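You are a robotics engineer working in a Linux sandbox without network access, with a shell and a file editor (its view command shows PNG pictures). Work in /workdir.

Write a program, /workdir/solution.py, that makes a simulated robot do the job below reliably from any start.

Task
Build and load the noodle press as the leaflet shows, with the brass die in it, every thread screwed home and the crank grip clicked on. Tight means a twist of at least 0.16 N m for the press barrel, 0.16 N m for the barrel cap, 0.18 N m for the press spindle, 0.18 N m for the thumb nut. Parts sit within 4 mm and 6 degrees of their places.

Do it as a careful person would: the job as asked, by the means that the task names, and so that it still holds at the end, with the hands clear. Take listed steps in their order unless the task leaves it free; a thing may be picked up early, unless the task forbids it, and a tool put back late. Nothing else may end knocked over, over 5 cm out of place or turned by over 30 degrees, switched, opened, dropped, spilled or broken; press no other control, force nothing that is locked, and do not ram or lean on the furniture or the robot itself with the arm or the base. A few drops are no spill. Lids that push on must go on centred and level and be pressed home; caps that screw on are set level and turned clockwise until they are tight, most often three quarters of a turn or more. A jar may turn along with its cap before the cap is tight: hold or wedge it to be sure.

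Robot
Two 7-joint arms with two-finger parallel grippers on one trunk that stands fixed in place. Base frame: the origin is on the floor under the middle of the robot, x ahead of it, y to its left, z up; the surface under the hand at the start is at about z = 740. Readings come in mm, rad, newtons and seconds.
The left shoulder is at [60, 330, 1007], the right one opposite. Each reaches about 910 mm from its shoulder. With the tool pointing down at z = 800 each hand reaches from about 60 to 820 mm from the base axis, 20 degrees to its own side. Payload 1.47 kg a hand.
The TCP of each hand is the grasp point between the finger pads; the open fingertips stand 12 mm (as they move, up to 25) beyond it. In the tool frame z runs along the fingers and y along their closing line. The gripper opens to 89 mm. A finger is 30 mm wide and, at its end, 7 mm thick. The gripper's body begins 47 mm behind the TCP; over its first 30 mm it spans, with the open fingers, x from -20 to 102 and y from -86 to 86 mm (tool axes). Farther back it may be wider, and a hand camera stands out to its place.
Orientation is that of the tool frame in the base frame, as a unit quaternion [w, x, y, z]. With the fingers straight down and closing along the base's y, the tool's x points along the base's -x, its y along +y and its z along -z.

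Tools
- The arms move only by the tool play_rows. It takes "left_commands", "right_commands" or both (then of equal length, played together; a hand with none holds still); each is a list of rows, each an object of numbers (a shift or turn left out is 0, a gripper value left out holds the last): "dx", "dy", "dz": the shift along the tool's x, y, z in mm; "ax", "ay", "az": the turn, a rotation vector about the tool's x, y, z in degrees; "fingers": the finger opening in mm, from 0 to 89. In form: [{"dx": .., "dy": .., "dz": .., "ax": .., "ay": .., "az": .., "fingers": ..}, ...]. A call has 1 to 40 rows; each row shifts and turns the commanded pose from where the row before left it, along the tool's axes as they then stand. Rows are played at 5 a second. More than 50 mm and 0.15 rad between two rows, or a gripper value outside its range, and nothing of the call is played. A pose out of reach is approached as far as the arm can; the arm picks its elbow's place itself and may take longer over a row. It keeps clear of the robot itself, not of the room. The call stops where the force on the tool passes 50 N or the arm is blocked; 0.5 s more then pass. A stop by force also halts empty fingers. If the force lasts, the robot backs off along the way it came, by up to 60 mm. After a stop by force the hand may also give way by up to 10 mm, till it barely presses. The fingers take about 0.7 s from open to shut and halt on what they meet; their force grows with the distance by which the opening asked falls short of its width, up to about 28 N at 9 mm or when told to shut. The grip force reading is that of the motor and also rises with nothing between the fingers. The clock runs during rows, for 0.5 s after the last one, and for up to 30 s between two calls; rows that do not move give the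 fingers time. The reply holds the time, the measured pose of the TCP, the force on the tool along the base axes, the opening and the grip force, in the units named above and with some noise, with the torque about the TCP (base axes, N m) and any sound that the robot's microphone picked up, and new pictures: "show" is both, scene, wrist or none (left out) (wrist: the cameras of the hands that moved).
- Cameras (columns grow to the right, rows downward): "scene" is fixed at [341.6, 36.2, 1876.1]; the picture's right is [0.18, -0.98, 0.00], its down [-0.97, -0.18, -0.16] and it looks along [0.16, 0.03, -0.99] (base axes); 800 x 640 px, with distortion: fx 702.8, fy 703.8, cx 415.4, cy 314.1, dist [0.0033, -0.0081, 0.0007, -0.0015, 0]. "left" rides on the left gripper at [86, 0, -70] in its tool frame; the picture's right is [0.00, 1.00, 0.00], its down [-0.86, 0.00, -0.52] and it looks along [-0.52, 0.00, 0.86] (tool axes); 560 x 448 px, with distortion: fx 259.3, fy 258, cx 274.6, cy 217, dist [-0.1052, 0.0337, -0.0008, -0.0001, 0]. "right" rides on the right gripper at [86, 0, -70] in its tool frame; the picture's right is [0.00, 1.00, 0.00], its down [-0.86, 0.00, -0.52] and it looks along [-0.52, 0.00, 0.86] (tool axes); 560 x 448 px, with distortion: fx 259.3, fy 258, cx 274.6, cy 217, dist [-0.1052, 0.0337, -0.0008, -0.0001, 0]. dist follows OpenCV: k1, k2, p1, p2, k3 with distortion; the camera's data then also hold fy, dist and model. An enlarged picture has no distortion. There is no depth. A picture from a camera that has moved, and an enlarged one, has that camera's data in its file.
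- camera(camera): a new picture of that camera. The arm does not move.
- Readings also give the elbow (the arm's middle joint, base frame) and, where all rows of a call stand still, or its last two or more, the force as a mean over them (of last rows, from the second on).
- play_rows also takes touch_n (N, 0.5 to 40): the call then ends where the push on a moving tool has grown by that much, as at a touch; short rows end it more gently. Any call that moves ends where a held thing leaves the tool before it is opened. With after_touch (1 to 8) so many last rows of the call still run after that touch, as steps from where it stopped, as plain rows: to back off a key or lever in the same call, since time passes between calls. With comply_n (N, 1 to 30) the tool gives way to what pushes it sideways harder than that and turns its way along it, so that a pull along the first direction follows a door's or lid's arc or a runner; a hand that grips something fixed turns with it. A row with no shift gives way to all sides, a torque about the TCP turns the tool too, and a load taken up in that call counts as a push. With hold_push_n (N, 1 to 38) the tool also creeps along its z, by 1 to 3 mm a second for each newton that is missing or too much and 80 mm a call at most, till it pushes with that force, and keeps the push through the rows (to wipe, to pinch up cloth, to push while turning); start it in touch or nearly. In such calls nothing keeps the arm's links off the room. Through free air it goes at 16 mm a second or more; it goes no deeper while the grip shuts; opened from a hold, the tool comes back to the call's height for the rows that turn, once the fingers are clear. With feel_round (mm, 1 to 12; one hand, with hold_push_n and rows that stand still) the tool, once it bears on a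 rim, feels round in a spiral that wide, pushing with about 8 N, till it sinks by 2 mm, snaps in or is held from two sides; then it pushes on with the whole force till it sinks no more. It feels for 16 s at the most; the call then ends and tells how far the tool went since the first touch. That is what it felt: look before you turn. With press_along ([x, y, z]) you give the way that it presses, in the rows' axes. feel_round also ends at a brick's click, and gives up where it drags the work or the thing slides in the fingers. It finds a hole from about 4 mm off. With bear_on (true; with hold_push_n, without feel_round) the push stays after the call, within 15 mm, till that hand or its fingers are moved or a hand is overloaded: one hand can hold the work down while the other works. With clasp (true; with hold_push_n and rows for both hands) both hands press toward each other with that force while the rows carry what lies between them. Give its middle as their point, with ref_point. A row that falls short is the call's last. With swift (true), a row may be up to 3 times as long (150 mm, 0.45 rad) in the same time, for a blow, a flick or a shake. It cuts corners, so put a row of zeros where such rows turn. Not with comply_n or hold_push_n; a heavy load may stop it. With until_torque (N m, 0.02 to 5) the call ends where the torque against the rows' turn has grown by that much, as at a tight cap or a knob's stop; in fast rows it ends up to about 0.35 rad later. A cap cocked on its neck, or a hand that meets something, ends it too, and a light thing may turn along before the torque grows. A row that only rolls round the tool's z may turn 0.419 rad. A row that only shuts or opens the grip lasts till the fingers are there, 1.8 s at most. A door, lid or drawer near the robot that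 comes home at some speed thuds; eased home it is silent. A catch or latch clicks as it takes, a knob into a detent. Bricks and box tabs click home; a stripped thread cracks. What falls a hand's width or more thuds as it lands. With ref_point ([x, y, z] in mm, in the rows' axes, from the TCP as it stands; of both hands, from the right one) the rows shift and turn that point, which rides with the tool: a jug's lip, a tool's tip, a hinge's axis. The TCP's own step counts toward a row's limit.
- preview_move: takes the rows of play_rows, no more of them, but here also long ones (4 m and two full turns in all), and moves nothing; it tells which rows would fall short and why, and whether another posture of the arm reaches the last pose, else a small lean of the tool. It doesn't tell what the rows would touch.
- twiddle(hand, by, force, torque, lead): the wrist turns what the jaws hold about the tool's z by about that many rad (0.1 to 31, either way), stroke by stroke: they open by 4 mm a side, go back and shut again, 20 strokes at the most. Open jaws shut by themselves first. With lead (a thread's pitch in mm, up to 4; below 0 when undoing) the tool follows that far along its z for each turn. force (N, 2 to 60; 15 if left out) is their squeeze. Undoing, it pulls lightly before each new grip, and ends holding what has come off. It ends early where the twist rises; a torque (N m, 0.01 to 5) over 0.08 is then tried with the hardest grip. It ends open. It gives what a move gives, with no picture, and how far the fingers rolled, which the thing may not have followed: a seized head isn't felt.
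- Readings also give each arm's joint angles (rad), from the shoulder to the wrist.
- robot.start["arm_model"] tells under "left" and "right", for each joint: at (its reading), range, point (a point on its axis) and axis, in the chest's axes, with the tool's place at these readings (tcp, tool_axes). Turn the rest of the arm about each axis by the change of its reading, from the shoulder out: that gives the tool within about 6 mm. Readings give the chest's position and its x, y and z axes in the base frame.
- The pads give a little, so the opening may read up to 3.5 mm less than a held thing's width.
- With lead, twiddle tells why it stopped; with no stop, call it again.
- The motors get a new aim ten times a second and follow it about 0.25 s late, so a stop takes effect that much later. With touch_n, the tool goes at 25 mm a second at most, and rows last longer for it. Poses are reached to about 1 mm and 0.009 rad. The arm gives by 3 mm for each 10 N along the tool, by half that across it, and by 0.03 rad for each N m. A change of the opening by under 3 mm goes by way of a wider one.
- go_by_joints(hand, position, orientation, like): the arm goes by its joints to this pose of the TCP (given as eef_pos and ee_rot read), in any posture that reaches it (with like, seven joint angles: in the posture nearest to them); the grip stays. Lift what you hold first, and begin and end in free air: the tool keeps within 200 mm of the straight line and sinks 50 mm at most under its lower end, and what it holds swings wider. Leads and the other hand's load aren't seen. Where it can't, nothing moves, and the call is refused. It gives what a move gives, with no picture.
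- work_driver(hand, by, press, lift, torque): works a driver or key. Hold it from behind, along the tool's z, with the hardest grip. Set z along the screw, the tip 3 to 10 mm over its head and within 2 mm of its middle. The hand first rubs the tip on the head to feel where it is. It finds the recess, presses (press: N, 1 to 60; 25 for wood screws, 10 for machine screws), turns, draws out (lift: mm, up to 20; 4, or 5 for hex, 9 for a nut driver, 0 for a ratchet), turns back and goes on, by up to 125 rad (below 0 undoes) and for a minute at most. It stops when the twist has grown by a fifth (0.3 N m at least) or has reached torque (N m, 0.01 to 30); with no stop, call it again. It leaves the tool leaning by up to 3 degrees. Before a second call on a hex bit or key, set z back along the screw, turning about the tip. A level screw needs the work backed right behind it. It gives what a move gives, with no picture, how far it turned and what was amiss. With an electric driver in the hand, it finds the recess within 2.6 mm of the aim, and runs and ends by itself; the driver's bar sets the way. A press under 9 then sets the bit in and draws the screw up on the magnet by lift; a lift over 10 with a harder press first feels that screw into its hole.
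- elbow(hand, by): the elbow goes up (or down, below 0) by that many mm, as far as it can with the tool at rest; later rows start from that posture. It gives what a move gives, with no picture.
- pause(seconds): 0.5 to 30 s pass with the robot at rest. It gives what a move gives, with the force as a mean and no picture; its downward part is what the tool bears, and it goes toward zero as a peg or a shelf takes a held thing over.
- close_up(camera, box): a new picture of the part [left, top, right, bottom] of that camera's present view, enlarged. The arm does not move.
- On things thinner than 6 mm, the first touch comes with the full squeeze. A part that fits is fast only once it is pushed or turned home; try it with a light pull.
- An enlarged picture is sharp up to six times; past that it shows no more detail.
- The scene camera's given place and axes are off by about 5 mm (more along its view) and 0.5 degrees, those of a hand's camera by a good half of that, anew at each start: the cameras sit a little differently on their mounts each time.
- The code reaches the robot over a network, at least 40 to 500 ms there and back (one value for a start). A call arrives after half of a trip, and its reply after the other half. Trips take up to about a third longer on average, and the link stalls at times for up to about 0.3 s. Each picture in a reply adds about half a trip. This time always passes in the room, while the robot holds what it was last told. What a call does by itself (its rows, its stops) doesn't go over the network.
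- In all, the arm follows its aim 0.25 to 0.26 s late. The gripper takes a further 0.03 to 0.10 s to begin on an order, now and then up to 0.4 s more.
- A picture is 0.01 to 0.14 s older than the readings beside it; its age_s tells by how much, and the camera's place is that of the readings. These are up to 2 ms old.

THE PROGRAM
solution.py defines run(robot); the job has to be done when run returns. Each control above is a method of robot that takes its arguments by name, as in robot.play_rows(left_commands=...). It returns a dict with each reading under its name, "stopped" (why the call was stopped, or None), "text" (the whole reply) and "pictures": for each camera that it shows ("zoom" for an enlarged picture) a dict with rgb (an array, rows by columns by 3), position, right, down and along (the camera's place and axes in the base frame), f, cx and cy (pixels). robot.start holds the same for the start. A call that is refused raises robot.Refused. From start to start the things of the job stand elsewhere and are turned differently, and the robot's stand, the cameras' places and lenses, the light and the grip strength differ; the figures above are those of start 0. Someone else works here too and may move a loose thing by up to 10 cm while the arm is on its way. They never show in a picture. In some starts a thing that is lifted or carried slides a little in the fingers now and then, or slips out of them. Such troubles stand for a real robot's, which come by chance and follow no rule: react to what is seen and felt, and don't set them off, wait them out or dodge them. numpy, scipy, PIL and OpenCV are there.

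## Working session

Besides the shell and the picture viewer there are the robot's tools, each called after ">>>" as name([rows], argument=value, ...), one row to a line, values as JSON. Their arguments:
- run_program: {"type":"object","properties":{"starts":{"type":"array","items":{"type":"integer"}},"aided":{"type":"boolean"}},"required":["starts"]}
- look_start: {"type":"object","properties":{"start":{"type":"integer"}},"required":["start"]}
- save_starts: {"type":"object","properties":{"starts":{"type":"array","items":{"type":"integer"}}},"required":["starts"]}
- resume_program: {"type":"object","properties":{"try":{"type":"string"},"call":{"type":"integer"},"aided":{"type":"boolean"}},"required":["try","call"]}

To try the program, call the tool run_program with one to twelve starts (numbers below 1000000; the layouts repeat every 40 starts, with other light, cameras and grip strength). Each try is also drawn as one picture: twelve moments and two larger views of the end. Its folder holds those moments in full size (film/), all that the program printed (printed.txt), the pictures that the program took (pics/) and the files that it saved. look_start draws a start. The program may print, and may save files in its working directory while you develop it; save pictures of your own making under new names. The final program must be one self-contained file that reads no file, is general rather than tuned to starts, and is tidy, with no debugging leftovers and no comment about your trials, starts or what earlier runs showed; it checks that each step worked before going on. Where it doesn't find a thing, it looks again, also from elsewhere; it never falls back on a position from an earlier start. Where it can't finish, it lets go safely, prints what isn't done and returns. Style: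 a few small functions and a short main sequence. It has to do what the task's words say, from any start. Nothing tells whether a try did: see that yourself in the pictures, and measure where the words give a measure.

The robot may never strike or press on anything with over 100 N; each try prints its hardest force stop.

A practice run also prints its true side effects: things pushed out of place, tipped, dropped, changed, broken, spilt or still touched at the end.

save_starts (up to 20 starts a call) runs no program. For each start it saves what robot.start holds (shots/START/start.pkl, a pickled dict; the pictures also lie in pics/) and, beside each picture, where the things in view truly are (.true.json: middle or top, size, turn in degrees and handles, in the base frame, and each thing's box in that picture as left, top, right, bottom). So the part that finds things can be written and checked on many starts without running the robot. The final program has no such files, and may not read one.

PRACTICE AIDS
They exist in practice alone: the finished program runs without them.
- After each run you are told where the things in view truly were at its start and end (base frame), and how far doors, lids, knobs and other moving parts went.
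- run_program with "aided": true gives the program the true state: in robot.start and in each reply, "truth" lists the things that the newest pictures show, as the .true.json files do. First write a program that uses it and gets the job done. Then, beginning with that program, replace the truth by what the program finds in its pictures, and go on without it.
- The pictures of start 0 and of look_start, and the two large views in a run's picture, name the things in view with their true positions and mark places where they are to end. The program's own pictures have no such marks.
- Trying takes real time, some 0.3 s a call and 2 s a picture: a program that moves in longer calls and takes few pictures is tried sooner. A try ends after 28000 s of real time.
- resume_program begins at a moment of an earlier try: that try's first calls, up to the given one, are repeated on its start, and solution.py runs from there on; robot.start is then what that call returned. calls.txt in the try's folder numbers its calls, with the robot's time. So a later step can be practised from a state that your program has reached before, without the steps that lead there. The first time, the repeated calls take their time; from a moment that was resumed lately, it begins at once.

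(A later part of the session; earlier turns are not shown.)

>>> run_program(starts=[216,139,124,53,123,208,217,42,215,211,166,178], aided=true)

```text
start 216: the program ran to its end; ended at 1239 s after 466 calls; force stops 0; side effects: none; picture: runs/036_start216/film.png
truly, at the start (base frame, mm): catch bowl middle [388.0, 137.0, 763.0], turned -19.0 degrees; fine die middle [611.0, 86.0, 747.0], turned -175.0 degrees; slotted die middle [615.0, 407.0, 747.0], turned 76.0 degrees; coarse die middle [450.0, 255.0, 747.0], turned -15.0 degrees; rice dough middle [689.0, 10.0, 769.0], turned -2.0 degrees; press piston middle [648.0, -258.0, 755.0], turned -49.0 degrees; press crank middle [762.0, -294.0, 759.0], turned 13.0 degrees; press barrel middle [793.0, -46.0, 792.0], turned 105.0 degrees; barrel cap middle [361.0, -56.0, 754.0], turned 176.0 degrees; press spindle middle [666.0, -62.0, 799.0], turned -88.0 degrees; thumb nut middle [762.0, -177.0, 747.0], turned 49.0 degrees; crank grip middle [669.0, -146.0, 791.0], turned -88.0 degrees
truly, at the end (base frame, mm): catch bowl middle [514.0, -3.0, 783.0], turned -66.0 degrees; fine die middle [611.0, 86.0, 747.0], turned -175.0 degrees; slotted die middle [514.0, 113.0, 762.0], turned 169.0 degrees; coarse die middle [515.0, -116.0, 762.0], turned 0.0 degrees; rice dough middle [689.0, 10.0, 769.0], turned -2.0 degrees; press piston middle [648.0, -258.0, 755.0], turned -49.0 degrees; press crank middle [762.0, -294.0, 759.0], turned 13.0 degrees; press barrel middle [793.0, -46.0, 792.0], turned 105.0 degrees; barrel cap middle [361.0, -56.0, 754.0], turned 176.0 degrees; press spindle middle [666.0, -62.0, 799.0], turned -88.0 degrees; thumb nut middle [762.0, -177.0, 747.0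], turned 49.0 degrees; crank grip middle [669.0, -146.0, 791.0], turned -88.0 degrees
ran t1239 r2089 events 7 BAD die[  97   86 -105]t0 barrel[ 279  -46 -106]t0 dough[ 175   10 -119]t0 (9) crank yaw 13.0

start 139: the program ran to its end; ended at 1395 s after 652 calls; force stops 0; side effects: none; picture: runs/036_start139/film.png
truly, at the start (base frame, mm): catch bowl middle [426.0, 144.0, 763.0], turned -157.0 degrees; fine die middle [707.0, 88.0, 747.0], turned 105.0 degrees; slotted die middle [733.0, 237.0, 747.0], turned -144.0 degrees; coarse die middle [666.0, -39.0, 747.0], turned -61.0 degrees; rice dough middle [403.0, -309.0, 769.0], turned 70.0 degrees; press piston middle [504.0, -526.0, 755.0], turned 110.0 degrees; press crank middle [900.0, -345.0, 759.0], turned -154.0 degrees; press barrel middle [637.0, 206.0, 792.0], turned 179.0 degrees; barrel cap middle [841.0, -175.0, 754.0], turned 158.0 degrees; press spindle middle [684.0, -183.0, 799.0], turned -102.0 degrees; thumb nut middle [798.0, -502.0, 747.0], turned 113.0 degrees; crank grip middle [666.0, -266.0, 791.0], turned -102.0 degrees
truly, at the end (base frame, mm): catch bowl middle [566.0, -100.0, 783.0], turned 141.0 degrees; slotted die middle [565.0, 16.0, 762.0], turned -37.0 degrees; coarse die middle [565.0, -215.0, 762.0], turned -135.0 degrees; press crank middle [565.0, -134.0, 1047.0], turned -90.0 degrees; press barrel middle [565.0, -100.0, 898.0], turned -32.0 degrees; barrel cap middle [565.0, -100.0, 953.0], turned 171.0 degrees; press spindle middle [565.0, -100.0, 1001.0], turned -138.0 degrees; thumb nut middle [565.0, -100.0, 1048.0], turned 137.0 degrees; crank grip middle [565.0, -170.0, 1061.0], turned -88.0 degrees
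ran t1395 r2256 events 1 GOOD crank yaw -90.0

start 124: the program ran to its end; ended at 1258 s after 565 calls; force stops 0; side effects: none; picture: runs/036_start124/film.png
truly, at the start (base frame, mm): catch bowl middle [388.0, 207.0, 763.0], turned -14.0 degrees; fine die middle [682.0, 288.0, 747.0], turned -52.0 degrees; slotted die middle [544.0, 390.0, 747.0], turned 78.0 degrees; coarse die middle [595.0, 233.0, 747.0], turned -98.0 degrees; rice dough middle [676.0, 102.0, 769.0], turned 151.0 degrees; press piston middle [643.0, -258.0, 755.0], turned -128.0 degrees; press crank middle [365.0, -352.0, 759.0], turned -76.0 degrees; press barrel middle [559.0, 484.0, 792.0], turned 15.0 degrees; barrel cap middle [563.0, -417.0, 754.0], turned -16.0 degrees; press spindle middle [720.0, -6.0, 799.0], turned -110.0 degrees; thumb nut middle [581.0, -178.0, 747.0], turned 156.0 degrees; crank grip middle [691.0, -86.0, 791.0], turned -110.0 degrees; dough saucer middle [490.0, -180.0, 747.0], turned -90.0 degrees
truly, at the end (base frame, mm): catch bowl middle [517.0, 49.0, 783.0], turned -72.0 degrees; slotted die middle [516.0, 164.0, 762.0], turned -12.0 degrees; coarse die middle [515.0, -64.0, 762.0], turned 128.0 degrees; press crank middle [515.0, 16.0, 1047.0], turned -91.0 degrees; press barrel middle [515.0, 50.0, 898.0], turned 149.0 degrees; barrel cap middle [515.0, 50.0, 953.0], turned 45.0 degrees; press spindle middle [515.0, 50.0, 1001.0], turned -131.0 degrees; thumb nut middle [515.0, 50.0, 1048.0], turned 166.0 degrees; crank grip middle [514.0, -20.0, 1061.0], turned -104.0 degrees
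ran t1258 r2015 events 0 GOOD crank yaw -91.0

start 53: the program ran to its end; ended at 1381 s after 570 calls; force stops 0; side effects: none; picture: runs/036_start53/film.png
truly, at the start (base frame, mm): catch bowl middle [526.0, 176.0, 763.0], turned -95.0 degrees; fine die middle [635.0, -11.0, 747.0], turned 67.0 degrees; slotted die middle [382.0, 13.0, 747.0], turned -98.0 degrees; coarse die middle [334.0, 154.0, 747.0], turned -94.0 degrees; rice dough middle [438.0, -500.0, 769.0], turned -141.0 degrees; press piston middle [671.0, -346.0, 755.0], turned -60.0 degrees; press crank middle [753.0, -145.0, 759.0], turned 176.0 degrees; press barrel middle [666.0, 169.0, 792.0], turned 142.0 degrees; barrel cap middle [409.0, -113.0, 754.0], turned 139.0 degrees; press spindle middle [658.0, -128.0, 799.0], turned -109.0 degrees; thumb nut middle [543.0, -392.0, 747.0], turned -52.0 degrees; crank grip middle [631.0, -208.0, 791.0], turned -109.0 degrees; dough saucer middle [490.0, -280.0, 747.0], turned -90.0 degrees; spindle rack middle [644.0, -170.0, 761.0], turned -109.0 degrees
truly, at the end (base frame, mm): catch bowl middle [517.0, -50.0, 783.0], turned -153.0 degrees; slotted die middle [516.0, 64.0, 762.0], turned -129.0 degrees; coarse die middle [514.0, -164.0, 762.0], turned 117.0 degrees; press crank middle [512.0, -84.0, 1047.0], turned -96.0 degrees; press barrel middle [515.0, -50.0, 898.0], turned -68.0 degrees; barrel cap middle [515.0, -50.0, 953.0], turned -101.0 degrees; press spindle middle [515.0, -50.0, 1001.0], turned -158.0 degrees; thumb nut middle [515.0, -50.0, 1048.0], turned -54.0 degrees; crank grip middle [508.0, -120.0, 1061.0], turned -88.0 degrees
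ran t1380 r2212 events 0 BAD grip[-7  0  0]t0 (1) crank yaw -96.0

start 123: the program ran to its end; ended at 1517 s after 648 calls; force stops 0; side effects: none; picture: runs/036_start123/film.png
truly, at the start (base frame, mm): catch bowl middle [413.0, 246.0, 763.0], turned 161.0 degrees; fine die middle [640.0, -2.0, 747.0], turned -60.0 degrees; slotted die middle [542.0, 298.0, 747.0], turned 37.0 degrees; coarse die middle [537.0, 147.0, 747.0], turned -52.0 degrees; rice dough middle [379.0, -95.0, 769.0], turned -126.0 degrees; press piston middle [324.0, -363.0, 755.0], turned 97.0 degrees; press crank middle [801.0, -360.0, 759.0], turned -50.0 degrees; press barrel middle [358.0, 94.0, 792.0], turned -3.0 degrees; barrel cap middle [678.0, -507.0, 754.0], turned 107.0 degrees; press spindle middle [667.0, -172.0, 799.0], turned -111.0 degrees; thumb nut middle [740.0, -144.0, 747.0], turned 171.0 degrees; crank grip middle [636.0, -251.0, 791.0], turned -111.0 degrees; dough saucer middle [490.0, -330.0, 747.0], turned -90.0 degrees; spindle rack middle [651.0, -214.0, 761.0], turned -111.0 degrees
truly, at the end (base frame, mm): catch bowl middle [516.0, -100.0, 783.0], turned 68.0 degrees; slotted die middle [513.0, 13.0, 762.0], turned -35.0 degrees; coarse die middle [515.0, -215.0, 762.0], turned -30.0 degrees; rice dough middle [515.0, -101.0, 888.0], turned -108.0 degrees; press crank middle [513.0, -134.0, 1047.0], turned -93.0 degrees; press barrel middle [515.0, -100.0, 898.0], turned 146.0 degrees; barrel cap middle [515.0, -100.0, 953.0], turned 145.0 degrees; press spindle middle [515.0, -100.0, 1001.0], turned -148.0 degrees; thumb nut middle [515.0, -100.0, 1048.0], turned 100.0 degrees; crank grip middle [511.0, -170.0, 1061.0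], turned -104.0 degrees
ran t1517 r2835 events 2 BAD grip[-4  0  0]t0 (1) crank yaw -93.0

start 208: the program ran to its end; ended at 1484 s after 580 calls; force stops 0; side effects: none; picture: runs/036_start208/film.png
truly, at the start (base frame, mm): catch bowl middle [400.0, 144.0, 763.0], turned 37.0 degrees; fine die middle [637.0, -37.0, 747.0], turned -84.0 degrees; slotted die middle [616.0, 75.0, 747.0], turned -135.0 degrees; coarse die middle [619.0, 244.0, 747.0], turned 27.0 degrees; rice dough middle [640.0, -354.0, 769.0], turned 173.0 degrees; press piston middle [490.0, -427.0, 755.0], turned 84.0 degrees; press crank middle [380.0, -147.0, 759.0], turned 150.0 degrees; press barrel middle [734.0, 149.0, 792.0], turned -10.0 degrees; barrel cap middle [723.0, -11.0, 754.0], turned 175.0 degrees; press spindle middle [654.0, -117.0, 799.0], turned -85.0 degrees; thumb nut middle [598.0, -469.0, 747.0], turned -28.0 degrees; crank grip middle [661.0, -202.0, 791.0], turned -85.0 degrees; dough saucer middle [490.0, -280.0, 747.0], turned -90.0 degrees; spindle rack middle [658.0, -162.0, 761.0], turned -85.0 degrees
truly, at the end (base frame, mm): catch bowl middle [517.0, -50.0, 783.0], turned -21.0 degrees; slotted die middle [515.0, 64.0, 762.0], turned -60.0 degrees; coarse die middle [515.0, -165.0, 762.0], turned -93.0 degrees; press crank middle [520.0, -84.0, 1047.0], turned -83.0 degrees; press barrel middle [515.0, -50.0, 898.0], turned 140.0 degrees; barrel cap middle [515.0, -50.0, 953.0], turned 159.0 degrees; press spindle middle [515.0, -50.0, 1001.0], turned -122.0 degrees; thumb nut middle [515.0, -50.0, 1048.0], turned -18.0 degrees; crank grip middle [524.0, -119.0, 1061.0], turned -72.0 degrees
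ran t1483 r2393 events 1 BAD crank[5 0 0]t0 grip[9 1 0]t0 (2) crank yaw -83.0

start 217: the program ran to its end; ended at 1323 s after 587 calls; force stops 0; side effects: none; picture: runs/036_start217/film.png
truly, at the start (base frame, mm): catch bowl middle [595.0, 289.0, 763.0], turned 93.0 degrees; fine die middle [715.0, 25.0, 747.0], turned 5.0 degrees; slotted die middle [562.0, 477.0, 747.0], turned -131.0 degrees; coarse die middle [754.0, 297.0, 747.0], turned 9.0 degrees; rice dough middle [624.0, 73.0, 769.0], turned 9.0 degrees; press piston middle [770.0, -217.0, 755.0], turned 135.0 degrees; press crank middle [613.0, -271.0, 759.0], turned -79.0 degrees; press barrel middle [332.0, 55.0, 792.0], turned 151.0 degrees; barrel cap middle [352.0, -54.0, 754.0], turned -167.0 degrees; press spindle middle [618.0, -33.0, 799.0], turned -84.0 degrees; thumb nut middle [819.0, -100.0, 747.0], turned 63.0 degrees; crank grip middle [627.0, -118.0, 791.0], turned -84.0 degrees; dough saucer middle [490.0, -180.0, 747.0], turned -90.0 degrees; spindle rack middle [623.0, -78.0, 761.0], turned -84.0 degrees
truly, at the end (base frame, mm): catch bowl middle [516.0, 50.0, 783.0], turned 16.0 degrees; slotted die middle [514.0, 164.0, 762.0], turned -56.0 degrees; coarse die middle [515.0, -66.0, 762.0], turned 84.0 degrees; press crank middle [513.0, 16.0, 1047.0], turned -92.0 degrees; press barrel middle [515.0, 50.0, 898.0], turned -7.0 degrees; barrel cap middle [515.0, 50.0, 953.0], turned -166.0 degrees; press spindle middle [515.0, 50.0, 1001.0], turned -117.0 degrees; thumb nut middle [515.0, 50.0, 1048.0], turned 69.0 degrees; crank grip middle [512.0, -20.0, 1061.0], turned -72.0 degrees
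ran t1323 r2387 events 0 GOOD crank yaw -92.0

start 42: the program ran to its end; ended at 1697 s after 719 calls; force stops 0; side effects: none; picture: runs/036_start42/film.png
truly, at the start (base frame, mm): catch bowl middle [413.0, 20.0, 763.0], turned 165.0 degrees; fine die middle [803.0, 312.0, 747.0], turned -118.0 degrees; slotted die middle [681.0, 452.0, 747.0], turned 48.0 degrees; coarse die middle [448.0, 208.0, 747.0], turned -26.0 degrees; rice dough middle [705.0, -296.0, 769.0], turned 23.0 degrees; press piston middle [478.0, -233.0, 755.0], turned 68.0 degrees; press crank middle [579.0, -249.0, 759.0], turned 67.0 degrees; press barrel middle [669.0, 273.0, 792.0], turned -137.0 degrees; barrel cap middle [673.0, 137.0, 754.0], turned 75.0 degrees; press spindle middle [702.0, -40.0, 799.0], turned -89.0 degrees; thumb nut middle [841.0, 75.0, 747.0], turned 118.0 degrees; crank grip middle [703.0, -125.0, 791.0], turned -89.0 degrees; dough saucer middle [540.0, -130.0, 747.0], turned -90.0 degrees; spindle rack middle [703.0, -85.0, 761.0], turned -89.0 degrees
truly, at the end (base frame, mm): catch bowl middle [566.0, 100.0, 783.0], turned -145.0 degrees; slotted die middle [565.0, 215.0, 762.0], turned 123.0 degrees; coarse die middle [565.0, -15.0, 762.0], turned 35.0 degrees; press crank middle [565.0, 66.0, 1047.0], turned -90.0 degrees; press barrel middle [565.0, 100.0, 898.0], turned 14.0 degrees; barrel cap middle [565.0, 100.0, 953.0], turned 60.0 degrees; press spindle middle [565.0, 100.0, 1001.0], turned -134.0 degrees; thumb nut middle [565.0, 100.0, 1048.0], turned 82.0 degrees; crank grip middle [565.0, 30.0, 1063.0], turned -55.0 degrees
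ran t1696 r2762 events 7 GOOD crank yaw -90.0

start 215: the program ran to its end; ended at 1824 s after 709 calls; force stops 0; side effects: none; picture: runs/036_start215/film.png
truly, at the start (base frame, mm): catch bowl middle [429.0, 64.0, 763.0], turned 121.0 degrees; fine die middle [665.0, 27.0, 747.0], turned -30.0 degrees; slotted die middle [602.0, 383.0, 747.0], turned 76.0 degrees; coarse die middle [728.0, 311.0, 747.0], turned 56.0 degrees; rice dough middle [843.0, -121.0, 769.0], turned 27.0 degrees; press piston middle [368.0, -60.0, 755.0], turned -23.0 degrees; press crank middle [799.0, -213.0, 759.0], turned -86.0 degrees; press barrel middle [600.0, 273.0, 792.0], turned 27.0 degrees; barrel cap middle [604.0, -412.0, 754.0], turned 143.0 degrees; press spindle middle [692.0, -151.0, 799.0], turned -114.0 degrees; thumb nut middle [412.0, -397.0, 747.0], turned 152.0 degrees; crank grip middle [658.0, -229.0, 791.0], turned -114.0 degrees; dough saucer middle [540.0, -230.0, 747.0], turned -90.0 degrees
truly, at the end (base frame, mm): catch bowl middle [567.0, 0.0, 783.0], turned 74.0 degrees; slotted die middle [565.0, 116.0, 762.0], turned 122.0 degrees; coarse die middle [565.0, -115.0, 762.0], turned 116.0 degrees; press crank middle [562.0, -34.0, 1047.0], turned -96.0 degrees; press barrel middle [565.0, 0.0, 898.0], turned -147.0 degrees; barrel cap middle [565.0, 0.0, 953.0], turned -172.0 degrees; press spindle middle [565.0, 0.0, 1001.0], turned -159.0 degrees; thumb nut middle [565.0, 0.0, 1048.0], turned 169.0 degrees; crank grip middle [559.0, -70.0, 1061.0], turned -108.0 degrees
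ran t1823 r3078 events 2 BAD grip[-6  0  0]t0 (1) crank yaw -96.0

start 211: the program ran to its end; ended at 1560 s after 686 calls; force stops 0; side effects: none; picture: runs/036_start211/film.png
truly, at the start (base frame, mm): catch bowl middle [548.0, 215.0, 763.0], turned -89.0 degrees; fine die middle [736.0, 93.0, 747.0], turned 179.0 degrees; slotted die middle [767.0, 172.0, 747.0], turned -178.0 degrees; coarse die middle [665.0, 408.0, 747.0], turned -149.0 degrees; rice dough middle [447.0, 34.0, 769.0], turned -146.0 degrees; press piston middle [477.0, -359.0, 755.0], turned 29.0 degrees; press crank middle [324.0, -142.0, 759.0], turned -126.0 degrees; press barrel middle [477.0, 376.0, 792.0], turned -98.0 degrees; barrel cap middle [673.0, -194.0, 754.0], turned 180.0 degrees; press spindle middle [702.0, -1.0, 799.0], turned -61.0 degrees; thumb nut middle [857.0, -152.0, 747.0], turned 125.0 degrees; crank grip middle [743.0, -75.0, 791.0], turned -61.0 degrees; dough saucer middle [540.0, -230.0, 747.0], turned -90.0 degrees; spindle rack middle [724.0, -40.0, 761.0], turned -61.0 degrees
truly, at the end (base frame, mm): catch bowl middle [566.0, -1.0, 783.0], turned -119.0 degrees; slotted die middle [565.0, 114.0, 762.0], turned 122.0 degrees; coarse die middle [564.0, -114.0, 762.0], turned 122.0 degrees; rice dough middle [564.0, 0.0, 888.0], turned -128.0 degrees; press crank middle [564.0, -34.0, 1047.0], turned -91.0 degrees; press barrel middle [565.0, 0.0, 898.0], turned 51.0 degrees; barrel cap middle [565.0, 0.0, 953.0], turned -166.0 degrees; press spindle middle [565.0, 0.0, 1001.0], turned -104.0 degrees; thumb nut middle [565.0, 0.0, 1048.0], turned -143.0 degrees; crank grip middle [743.0, -75.0, 791.0], turned -61.0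 degrees
ran t1560 r2637 events 6 BAD grip[ 178   -5 -270]t0 (1) crank yaw -91.0

start 166: the program ran to its end; ended at 1592 s after 645 calls; force stops 0; side effects: none; picture: runs/036_start166/film.png
truly, at the start (base frame, mm): catch bowl middle [353.0, -5.0, 763.0], turned -77.0 degrees; fine die middle [443.0, 244.0, 747.0], turned 149.0 degrees; slotted die middle [617.0, 225.0, 747.0], turned 73.0 degrees; coarse die middle [645.0, 114.0, 747.0], turned -126.0 degrees; rice dough middle [306.0, -166.0, 769.0], turned 113.0 degrees; press piston middle [639.0, -400.0, 755.0], turned -3.0 degrees; press crank middle [532.0, -476.0, 759.0], turned 92.0 degrees; press barrel middle [665.0, -143.0, 792.0], turned -14.0 degrees; barrel cap middle [785.0, -121.0, 754.0], turned -104.0 degrees; press spindle middle [620.0, -240.0, 799.0], turned -66.0 degrees; thumb nut middle [819.0, -284.0, 747.0], turned 18.0 degrees; crank grip middle [655.0, -318.0, 791.0], turned -66.0 degrees; dough saucer middle [490.0, -330.0, 747.0], turned -90.0 degrees; spindle rack middle [638.0, -281.0, 761.0], turned -66.0 degrees
truly, at the end (base frame, mm): catch bowl middle [516.0, -99.0, 783.0], turned -110.0 degrees; slotted die middle [514.0, 16.0, 762.0], turned 163.0 degrees; coarse die middle [515.0, -216.0, 762.0], turned -51.0 degrees; rice dough middle [515.0, -101.0, 888.0], turned 124.0 degrees; press crank middle [510.0, -134.0, 1047.0], turned -97.0 degrees; press barrel middle [515.0, -100.0, 898.0], turned -178.0 degrees; barrel cap middle [515.0, -100.0, 953.0], turned -88.0 degrees; press spindle middle [515.0, -100.0, 1001.0], turned -86.0 degrees; thumb nut middle [515.0, -100.0, 1048.0], turned 25.0 degrees; crank grip middle [506.0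, -169.0, 1061.0], turned -44.0 degrees
ran t1591 r2411 events 2 BAD crank[-5  0  0]t0 grip[-9  1  0]t0 (2) crank yaw -97.0

start 178: the program ran to its end; ended at 1488 s after 647 calls; force stops 0; side effects: none; picture: runs/036_start178/film.png
truly, at the start (base frame, mm): catch bowl middle [405.0, 115.0, 763.0], turned 120.0 degrees; fine die middle [686.0, 65.0, 747.0], turned -70.0 degrees; slotted die middle [728.0, 290.0, 747.0], turned -103.0 degrees; coarse die middle [603.0, 198.0, 747.0], turned -33.0 degrees; rice dough middle [647.0, -303.0, 769.0], turned 119.0 degrees; press piston middle [396.0, -302.0, 755.0], turned -169.0 degrees; press crank middle [883.0, -289.0, 759.0], turned 114.0 degrees; press barrel middle [787.0, 114.0, 792.0], turned 56.0 degrees; barrel cap middle [534.0, -497.0, 754.0], turned -93.0 degrees; press spindle middle [699.0, -122.0, 799.0], turned -92.0 degrees; thumb nut middle [712.0, -9.0, 747.0], turned 37.0 degrees; crank grip middle [696.0, -207.0, 791.0], turned -92.0 degrees; dough saucer middle [540.0, -280.0, 747.0], turned -90.0 degrees; spindle rack middle [698.0, -167.0, 761.0], turned -92.0 degrees
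truly, at the end (base frame, mm): catch bowl middle [567.0, -50.0, 783.0], turned 71.0 degrees; slotted die middle [565.0, 64.0, 762.0], turned -177.0 degrees; coarse die middle [564.0, -165.0, 762.0], turned -3.0 degrees; press crank middle [563.0, -84.0, 1047.0], turned -93.0 degrees; press barrel middle [565.0, -50.0, 898.0], turned -143.0 degrees; barrel cap middle [565.0, -50.0, 953.0], turned -48.0 degrees; press spindle middle [565.0, -50.0, 1001.0], turned -118.0 degrees; thumb nut middle [565.0, -50.0, 1048.0], turned 52.0 degrees; crank grip middle [561.0, -120.0, 1061.0], turned -73.0 degrees
ran t1488 r2432 events 2 BAD grip[-4  0  0]t0 (1) crank yaw -93.0
```

```bash
cd /workdir; ls runs | tail -20; cat /tmp/l0 | tail -20; cat /tmp/f0 | tail; wc -l src/*.py
```

```text
031_start46
031_start48
031_start49
031_start51
031_start53
031_start56
031_start57
031_start58
036_start123
036_start124
036_start139
036_start166
036_start178
036_start208
036_start211
036_start215
036_start216
036_start217
036_start42
036_start53
031_start49_70 press barrel tilt 0 near OK q0.51 was 0.51 slant 0 [-0.34 -0.22  0.32]
031_start49_83 press crank tilt 0 near OK q0.54 was 0.54 slant 3 [-0.47  0.06  0.89]
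031_start51_31 press piston tilt 0 near OK q0.72 was 0.72 slant 0 [0.59 0.47 1.4 ]
031_start51_45 crank grip tilt 87 near OK q0.59 was 0.59 slant 87 [ 0.91 -0.2   0.63]
031_start51_53 crank grip tilt 0 near OK q0.53 was 0.53 slant 1 [ 0.29 -0.4   0.05]
031_start51_66 rice dough tilt 90 FAR wrong q0.00 was 0.00 slant 90 [336.55 479.5    8.5 ]
031_start51_70 rice dough tilt 90 near OK q0.73 was 0.73 slant 90 [ 0.72 -0.22  0.1 ]
031_start51_85 fine die tilt 0 FAR wrong q0.70 was 0.70 slant 2 [-330.67  211.94   -0.53]
031_start56_19 press crank tilt 0 near OK q0.56 was 0.56 slant 0 [-0.15  0.47  1.23]
031_start56_26 press barrel tilt 97 FAR OK q0.50 was 0.50 slant 97 [0.46 0.54 0.33]
031_start56_29 press barrel tilt 97 FAR wrong q0.00 was 0.00 slant 180 [147.71 231.15  38.55]
031_start56_35 press barrel tilt 97 FAR wrong q0.00 was 0.00 slant 0 [243.71 538.31  34.55]
031_start56_40 press barrel tilt 97 FAR wrong q0.00 was 0.00 slant 0 [197.99 267.03  22.55]
031_start56_43 press barrel tilt 97 FAR wrong q0.00 was 0.00 slant 95 [172.53 199.95  17.27]
031_start56_47 press barrel tilt 97 FAR wrong q0.00 was 0.00 slant 0 [196.66 190.36  22.55]
031_start58_19 thumb nut tilt 0 near OK q0.49 was 0.45 slant 1 [-0.59 -1.23  0.81]
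031_start58_26 press piston tilt 0 near OK q0.75 was 0.75 slant 0 [0.72 0.31 1.62]
031_start58_33 barrel cap tilt 0 near OK q0.68 was 0.68 slant 0 [ 0.75 -0.57 -0.25]
031_start58_40 crank grip tilt 88 near OK q0.52 was 0.52 slant 88 [-0.72 -1.27  0.46]
031_start58_46 crank grip tilt 0 near OK q0.49 was 0.49 slant 1 [-0.85 -0.52  0.46]
0 thumb nut 180 [ 661. -177.] right pick [-68. -30.   0.] place [ 320. -109.  798.  -30.   65.    0.] slant 85 low 45  35
0 barrel cap 180 [568. 367.] left pick [-13.  60.   0.] place [297. 330. 820.   0. -65.   0.] slant 55 low 45  47
2 thumb nut 180 [673. 362.] left pick [ 82. -30.   0.] place [293. -84. 798. -15.  65.   0.] slant 85 low 45  17
2 barrel cap 180 [636. 359.] left pick [-24.  60.   0.] place [ 328. -115.  820. -195.  -65.    0.] slant 55 low 45  36
4 thumb nut 180 [ 517. -359.] right pick [ -9. -30.   0.] place [ 320. -109.  798.  -30.   65.    0.] slant 85 low 45  32
4 barrel cap 180 [ 698. -216.] right pick [ 5. 45.  0.] place [ 349. -104.  822.   60.  -65.    0.] slant 70 low 45  50
  108 src/a_head.py
   80 src/b_shapes.py
  276 src/c_vision.py
  223 src/d_arm.py
  105 src/e_plan.py
  238 src/f_bench.py
  164 src/g_grasp.py
  418 src/h_work.py
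 1612 total
```

```bash
cd /workdir; cat src/h_work.py
```

```text
# ---------------------------------------------------------------- handling parts

def measure(bench, arm, shape, pose, spans, pivot=None):
    """Fits a shape to a close-up of where it is thought to be; None if it isn't seen there."""
    points = apply(pose, points_of(shape))
    above = [piece for piece in bench.shape(["stand"]) if piece[1][:, 2].min() > points[:, 2].max() + 20]
    quality, found = refine([arm.view(points, above)], shape, pose, spans, pivot)
    return found if quality > 0.28 else None


def reach_down(arm, stance, hold):
    """Lowers the open fingers round a part, in the plane of their pads."""
    closing = tools(stance)[:3, 1]
    way = UP - closing[2] * closing
    way = np.append(way / way[2], (0, 0, 0))
    arm.settle(stance + min(arm.stance[2] - stance[2], 80) * way, tolerance=0.8)
    if arm.move(stance + 2 * way, step=4, touch_n=5):
        raise Trouble(f"the fingers met something beside the {hold.name}")
    arm.settle(stance, (0, 0, fingertip(hold.width)))


def grasp(arm, hold):
    arm.fingers(0)
    if abs(arm.opening - hold.width) > 4:
        arm.fingers(hold.width + SLACK)
        raise Trouble(f"the fingers missed the {hold.name}")


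def take(bench, name, spot=None):
    """Picks a part up in a way that suits its place, or that spot on the table; returns the arm."""
    bench.busy, bench.turned = name, 0.0
    for first_look in (True, False):
        choice = choose(bench, name, spot)
        if choice is None:
            raise Trouble(f"the {name} is out of the hands' reach")
        _, pick, hold = choice
        arm = pick.arm
        arm.fingers(hold.width + SLACK)
        bench.travel(arm, pick.hover)
        if first_look:
            arm.play([{}])
            bench.update(arm.view())
    arm.settle(pick.hover, tolerance=1)
    known = bench.poses[name]
    pose = measure(bench, arm, SHAPES[name], known, (10, 10, 0, 0, 0, 8 * (name == CRANK or slant(known) > 30)))
    if pose is None:
        raise Trouble(f"the {name} is not where it was")
    stance = arm.unwound(stance_of(pose @ np.linalg.inv(known) @ tools(pick.stance)))
    reach_down(arm, stance, hold)
    grasp(arm, hold)
    miss = list(row(arm.tool, tools(stance)).values()) * np.array([1, 0, 1, 0, 1, 0])
    arm.load = Hold(name, twist(miss) @ hold.pose, hold.width)
    del bench.poses[name]
    bench.racked.discard(name)
    arm.move(raised(stance, 10), step=4)
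    arm.move(raised(stance, pick.hover[2] - stance[2]), step=20)
    return arm


def check_load(bench, arm):
    """Looks whether the part has slid down in the fingers, and if so takes that into account."""
    known = arm.tool @ arm.load.pose
    pose = measure(bench, arm, SHAPES[arm.load.name], frame(-3 * UP) @ known, (0, 0, 6, 0, 0, 0))
    if pose is not None and pose[2, 3] < known[2, 3] - 2.5:
        arm.load.pose = np.linalg.inv(arm.tool) @ pose


def lower(arm, depth):
    """Lowers the load slowly, by this much or until it bears on something."""
    return arm.move(raised(arm.stance, -depth), step=1, touch_n=4)


def insert(arm, pose, rim):
    """Lowers the load to a pose in a place whose mouth is `rim` above that; tells whether it got there."""
    foot = arm.load.pose[:3, 3]
    arm.settle(raised(arm.unwound(arm.load.stance(pose)), rim + 3), foot)
    lower(arm, rim + 4.5)
    if apply(arm.tool, foot)[2] - pose[2, 3] > 2.5:
        arm.play([{}] * 3, hold_push_n=8, feel_round=4, press_along=(-arm.tool[2, :3]).tolist())
        lower(arm, max(apply(arm.tool, foot)[2] - pose[2, 3] + 1.5, 0))
    return apply(arm.tool, foot)[2] - pose[2, 3] < max(2.5, rim / 4)


def let_go(bench, arm):
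    hold, arm.load = arm.load, None
    bench.poses[hold.name] = tidied(hold.name, arm.tool @ hold.pose)
    arm.fingers(hold.width + SLACK - 2)


def withdraw(bench, arm, name):
    """Lifts the open fingers clear of a part."""
    arm.move(raised(arm.stance, 10), step=5)
    arm.rise(points_of(bench.shape([name]))[:, 2].max() + 20 + fingertip(arm.opening))


def carry(bench, arm, spot=None):
    """Carries the load over its place, or over a spot on the table; returns the approach."""
    place = place_approach(bench, arm, bench.relief(), arm.load, spot)
    if place is None:
        raise Trouble(f"the {arm.load.name} can't be put down as it is held")
    bench.travel(arm, place.hover)
    arm.settle(place.hover, tolerance=1)
    return place


def set_down(bench, arm, spot):
    """Sets the load down on the table; one that doesn't stand at once is looked at again."""
    name, place = arm.load.name, carry(bench, arm, spot)
    arm.move(raised(place.stance, 12), step=10)
    lower(arm, 18)
    let_go(bench, arm)
    withdraw(bench, arm, name)
    bench.poses[name] = resting(SHAPES[name], bench.poses[name], (*spot[:2], TABLE))
    if slant(bench.poses[name]) > 1 or abs(place.stance[4]) > 40:
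        look_for(bench, name)


def set_aside(bench, name):
    choices = [(choose(bench, name, spot), spot) for spot in spare_spots(bench, name)]
    options = [(choice[0] + 2 * rank, spot) for rank, (choice, spot) in enumerate(choices) if choice]
    if not options:
        bench.busy = name
        raise Trouble(f"the {name} can't be set aside")
    _, spot = min(options, key=first)
    set_down(bench, take(bench, name, spot), spot)


def make_room(bench, name, margin=0):
    """Sets aside what hinders the fitting of a part; a part that has fallen over is stood up."""
    for _ in range(3):
        hindrances = [] if name in bench.fitted else in_the_way(bench, name, margin)
        if not hindrances:
            return
        for other in hindrances:
            set_aside(bench, other)


def put(bench, arm):
    """Brings the load into its place and lets it go there."""
    name, step = arm.load.name, STEPS[arm.load.name]
    place = carry(bench, arm)
    pose = tools(raised(place.stance, -2)) @ arm.load.pose
    if name == GRIP:
        find_crank(bench, arm, 8, SHAPES[CRANK][-5:])
        pose[:2, 3] = seat(bench, arm, name, 0)[:2, 3]
    for _ in range(3):
        check_load(bench, arm)
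        if slide_in(arm, pose) if name == BOWL else insert(arm, pose, step.rim - step.rest):
            break
        arm.settle(place.hover, tolerance=1)
    else:
        raise Trouble(f"the {name} does not go in")
    let_go(bench, arm)
    bench.fitted.append(name)
    if name == BOWL:
        arm.move(arm.unwound(stance_of(arm.tool @ frame((0, 0, -45)))), step=5)
    elif abs(place.stance[4]) > 3 or not (step.lead or name == GRIP):
        withdraw(bench, arm, name)


def slide_in(arm, entry):
    """Sets the bowl down under the bridge, as far in as the hand goes; tells whether it got there."""
    foot = arm.load.pose[:3, 3]
    outside = arm.unwound(arm.load.stance(frame(2 * UP) @ entry))
    inside = outside + (*80 * arm.stand[:3, 0], 0, 0, 0)
    arm.settle(outside, foot)
    if arm.move(inside, step=4, touch_n=4):
        arm.move(outside, step=10)
        return False
    arm.settle(raised(inside, -8), foot)
    lower(arm, 14)
    return True


# ---------------------------------------------------------------- making parts fast

def push_bowl(bench):
    """Pushes the bowl with the shut fingers until it meets the stop pins."""
    tip, relief = (0, 0, fingertip(0)), bench.relief()
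    ways = [approach(arm, relief, holding(tip, apply(arm.stand, (-105, 0, 26)), (90 * side, 0, -30 * side)), [0], 60)
            for arm in bench.arms for side in (-1, 1)]
    if not any(ways):
        raise Trouble("there is no room to push the bowl")
    way = min(filter(None, ways), key=lambda way: way.cost + 0.05 * length(way.hover - way.arm.stance))
    arm = way.arm
    arm.fingers(0)
    bench.travel(arm, way.hover)
    arm.settle(way.stance)
    met = arm.move(way.stance + (*55 * arm.stand[:3, 0], 0, 0, 0), step=1.2, touch_n=2.5)
    reached = apply(np.linalg.inv(arm.stand) @ arm.tool, tip)[0]
    arm.move(way.stance, way.hover, step=15)
    if not met or reached < -62:
        raise Trouble("the bowl did not come up against the pins")


def grasp_fitted(bench, name):
    """Shuts an upright hand on a part that sits on the press; returns the arm."""
    hold, pose = holds(name)[0], bench.poses[name]
    arm = next((arm for arm in bench.arms if length((arm.tool @ hold.pose - pose)[:3, 3]) < 8), None)
    if arm is None:
        relief, height = bench.relief(name), pose[2, 3] - BOARD
        options = [best_approach(arm, relief, hold, alike(name, seat(bench, arm, name, height))) for arm in bench.arms]
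        if not any(options):
            raise Trouble(f"the {name} is out of the hands' reach")
        way = min(filter(None, options), key=cost)
        arm = way.arm
        arm.fingers(hold.width + SLACK)
        bench.travel(arm, way.hover)
        reach_down(arm, way.stance, hold)
    grasp(arm, hold)
    return arm


def turn(bench, arm, step, angle):
    """Turns the part in the fingers by up to this many rad; tells whether it is tight."""
    while abs(angle) > 0.5:
        reply = bench.robot.twiddle(hand=arm.side, by=float(np.clip(angle, -30, 30)), force=20, torque=step.torque,
                                    lead=float(np.copysign(step.lead, angle)))
        arm.note(reply, anew=True)
        rolled = np.copysign(float(re.search(r"fingers rolled: (\S+)", reply["text"])[1]), angle)
        bench.turned, angle = bench.turned + rolled, angle - rolled
        if reply["stopped"] or abs(rolled) < 0.5:
            return "torque asked" in (reply["stopped"] or "")
    return False


def true_crank(bench, arm):
    """Swings the loose crank into line with the board by closing the fingers on either side of its pin."""
    pin = apply(seat(bench, arm, CRANK, STEPS[CRANK].seat) @ PIN, 11 * UP)
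    stances = [arm.unwound(holding((0, 0, fingertip(10)), pin, (heading(arm.stand[:3, 0]) + yaw, 0, 0))) for yaw in (-90, 90)]
    stance = min(stances, key=lambda stance: abs(stance[3] - arm.bearing(stance)))
    arm.fingers(70)
    bench.travel(arm, raised(stance, 50))
    arm.settle(raised(stance, 50))
    if not arm.move(stance, step=4, touch_n=4):
        arm.settle(stance)
        arm.play([{"fingers": float(opening)} for opening in (50, 42, 34, 26, 18, 10, 10, 10)])
        arm.fingers(40)
    arm.move(raised(stance, 50), step=15)


def screw(bench, name):
    """Turns a part until it is tight; one that binds early is undone again."""
    step, arm, tight = STEPS[name], grasp_fitted(bench, name), False
    needed = 2 * np.pi * (step.rest - step.seat) / step.lead
    if name == NUT:         # the crank wanders until the nut is nearly home
        tight = turn(bench, arm, step, needed - 4 - bench.turned)
        if not tight:
            withdraw(bench, arm, name)
            true_crank(bench, arm)
            bench.poses[name] = seat(bench, arm, name, step.seat + 0.5)
            arm = grasp_fitted(bench, name)
    tight = tight or turn(bench, arm, step, 1.5 * needed + 6)
    if tight and bench.turned < 0.5 * needed:
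        turn(bench, arm, step, -bench.turned - 1)
        arm.fingers(step.width + SLACK)
        tight = False
    withdraw(bench, arm, name)
    if not tight:
        raise Trouble(f"the {name} did not get tight")


def click(bench):
    """Presses the grip home and tries it with a light pull."""
    arm = grasp_fitted(bench, GRIP)
    arm.play([{}] * 8, hold_push_n=12)
    home = arm.stance
    fast = arm.move(raised(home, 8), step=1, touch_n=7)
    arm.move(home, step=2)
    arm.fingers(STEPS[GRIP].width + SLACK)
    withdraw(bench, arm, GRIP)
    if not fast:
        raise Trouble("the grip did not click on")


def find_crank(bench, arm, span, shape=SHAPES[CRANK]):
    """Measures which way the fitted crank points."""
    found = measure(bench, arm, shape, bench.poses[CRANK], (1, 1, 0, 0, 0, span))
    if found is not None:
        bench.poses[CRANK] = found


def is_home(bench, name):
    """Looks straight down on a part's place and tells whether the part sits there."""
    shape = SHAPES[name]
    arm = min(bench.arms, key=lambda arm: length(arm.tool[:3, 3] - arm.stand[:3, 3]))
    pose = seat(bench, arm, name, STEPS[name].seat)
    bench.face(arm, apply(pose, 2 * middle(shape)[2] * UP), (86, 0, 100), 0)
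    bench.poses[name] = pose
    if name == DOUGH:       # in the barrel's shade it has no colour, but it hides the brass die
        shape, die = [("shade", points) for _, points in shape], apply(pose, ring(10, 0))
        _, green, blue = np.median(arm.view(die).colours(die), 0)
        if blue < 0.3 * green + 3:
            return False
    found = measure(bench, arm, shape, pose, (5, 5, 0, 0, 0, 6 * (name == CRANK)))
    if name == NUT:
        find_crank(bench, arm, 30)
    return found is not None and length((found - pose)[:2, 3]) < (6 if name == DOUGH else 3.5)


def fit(bench, name):
    """Brings a part into its place, makes it fast and checks it."""
    make_room(bench, name)
    if name not in bench.fitted:
        put(bench, take(bench, name))
    bench.busy = name
    if name == BOWL:
        push_bowl(bench)
    elif name == GRIP:
        click(bench)
    elif STEPS[name].lead:
        screw(bench, name)
    if not is_home(bench, name):
        raise Trouble(f"the {name} does not sit right")


# ---------------------------------------------------------------- when things go wrong

def look_for(bench, name):
    """Finds a part anew; if it is due and lies in its place, it counts as put there."""
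    step, arm = STEPS[name], bench.arms[0]
    bench.fitted = [other for other in bench.fitted if other != name]
    bench.racked.discard(name)
    due = list(STEPS).index(name) == len(bench.fitted)
    if due and name in (DOUGH, PISTON) and is_home(bench, name):
        return bench.fitted.append(name)
    bench.poses.pop(name, None)
    home = [seat(bench, arm, name, step.seat)] if due else []
    bench.poses[name] = pose = bench.find(name, home)
    if due and name != CRANK and slant(pose) < 5:
        x, y, z = (pose - home[0])[:3, 3]
        near = -40 < x < 5 and abs(y) < 8 if name == BOWL else np.hypot(x, y) < 2.5
        if near and -2.5 < z < step.rest - step.seat + 2.5:
            bench.fitted.append(name)


def free_hands(bench):
    """Sets down what the hands carry, and lets go of what they only grip."""
    for arm in bench.arms:
        if arm.load:
            relief = bench.relief()
            spots = [spot + height * UP for height in (0, 5, 12) for spot in spare_spots(bench, arm.load.name)]
            spot = next((spot for spot in spots if place_approach(bench, arm, relief, arm.load, spot)), None)
            if spot is None:
                raise Trouble(f"there is no room for the {arm.load.name}")
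            set_down(bench, arm, spot)
        elif arm.squeeze > 10:
            arm.fingers(arm.opening + SLACK)


def recover(bench):
    """Frees the hands and finds out where things are now."""
    free_hands(bench)
    if bench.busy not in bench.fitted:
        bench.poses.pop(bench.busy, None)
        bench.racked.discard(bench.busy)
    bench.survey(bench.standing())
    if bench.busy:
        look_for(bench, bench.busy)


def persist(bench, action, *names, tries=6):
    """Does something; after a mishap it looks again and has another go."""
    for left in reversed(range(tries)):
        try:
            if left < tries - 1:
                recover(bench)
            action(bench, *names)
            bench.busy = None
            return
        except (Trouble, bench.robot.Refused) as trouble:
            if not left:
                raise
            print(f"Trying again, because {trouble}.")


# ---------------------------------------------------------------- the job

def get_ready(bench):
    """Parks the arms, finds everything and calibrates the hands' cameras."""
    for arm in bench.arms:
        arm.rise(TABLE + 300)
        arm.unfold(0)
        arm.move(arm.parking)
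    bench.survey([name for name in SHAPES if name not in IN_RACK])
    for arm in bench.arms:
        bench.calibrate(arm)


def look_ahead(bench, names):
    """Makes room for these parts now: what stands behind the press is hard to reach once it is tall."""
    for name in names:
        behind = name not in IN_RACK and bench.poses[name][0, 3] > bench.poses["stand"][0, 3]
        make_room(bench, name, margin=12 * behind)


def stand_back(bench):
    free_hands(bench)
    for arm in bench.arms:
        bench.park(arm)


def run(robot):
    bench, to_do = Bench(robot), list(STEPS)
    try:
        persist(bench, get_ready)
        while to_do:
            if to_do[0] == BARREL:
                persist(bench, look_ahead, to_do[1:])
            persist(bench, fit, to_do[0])
            to_do.pop(0)
        print("The press is built and loaded.")
    except (Trouble, robot.Refused) as trouble:
        print(f"Stopped, because {trouble}. Not done: {', '.join(to_do)}.")
    try:
        stand_back(bench)
    except (Trouble, robot.Refused) as trouble:
        print(f"The hands are not clear, because {trouble}.")
```

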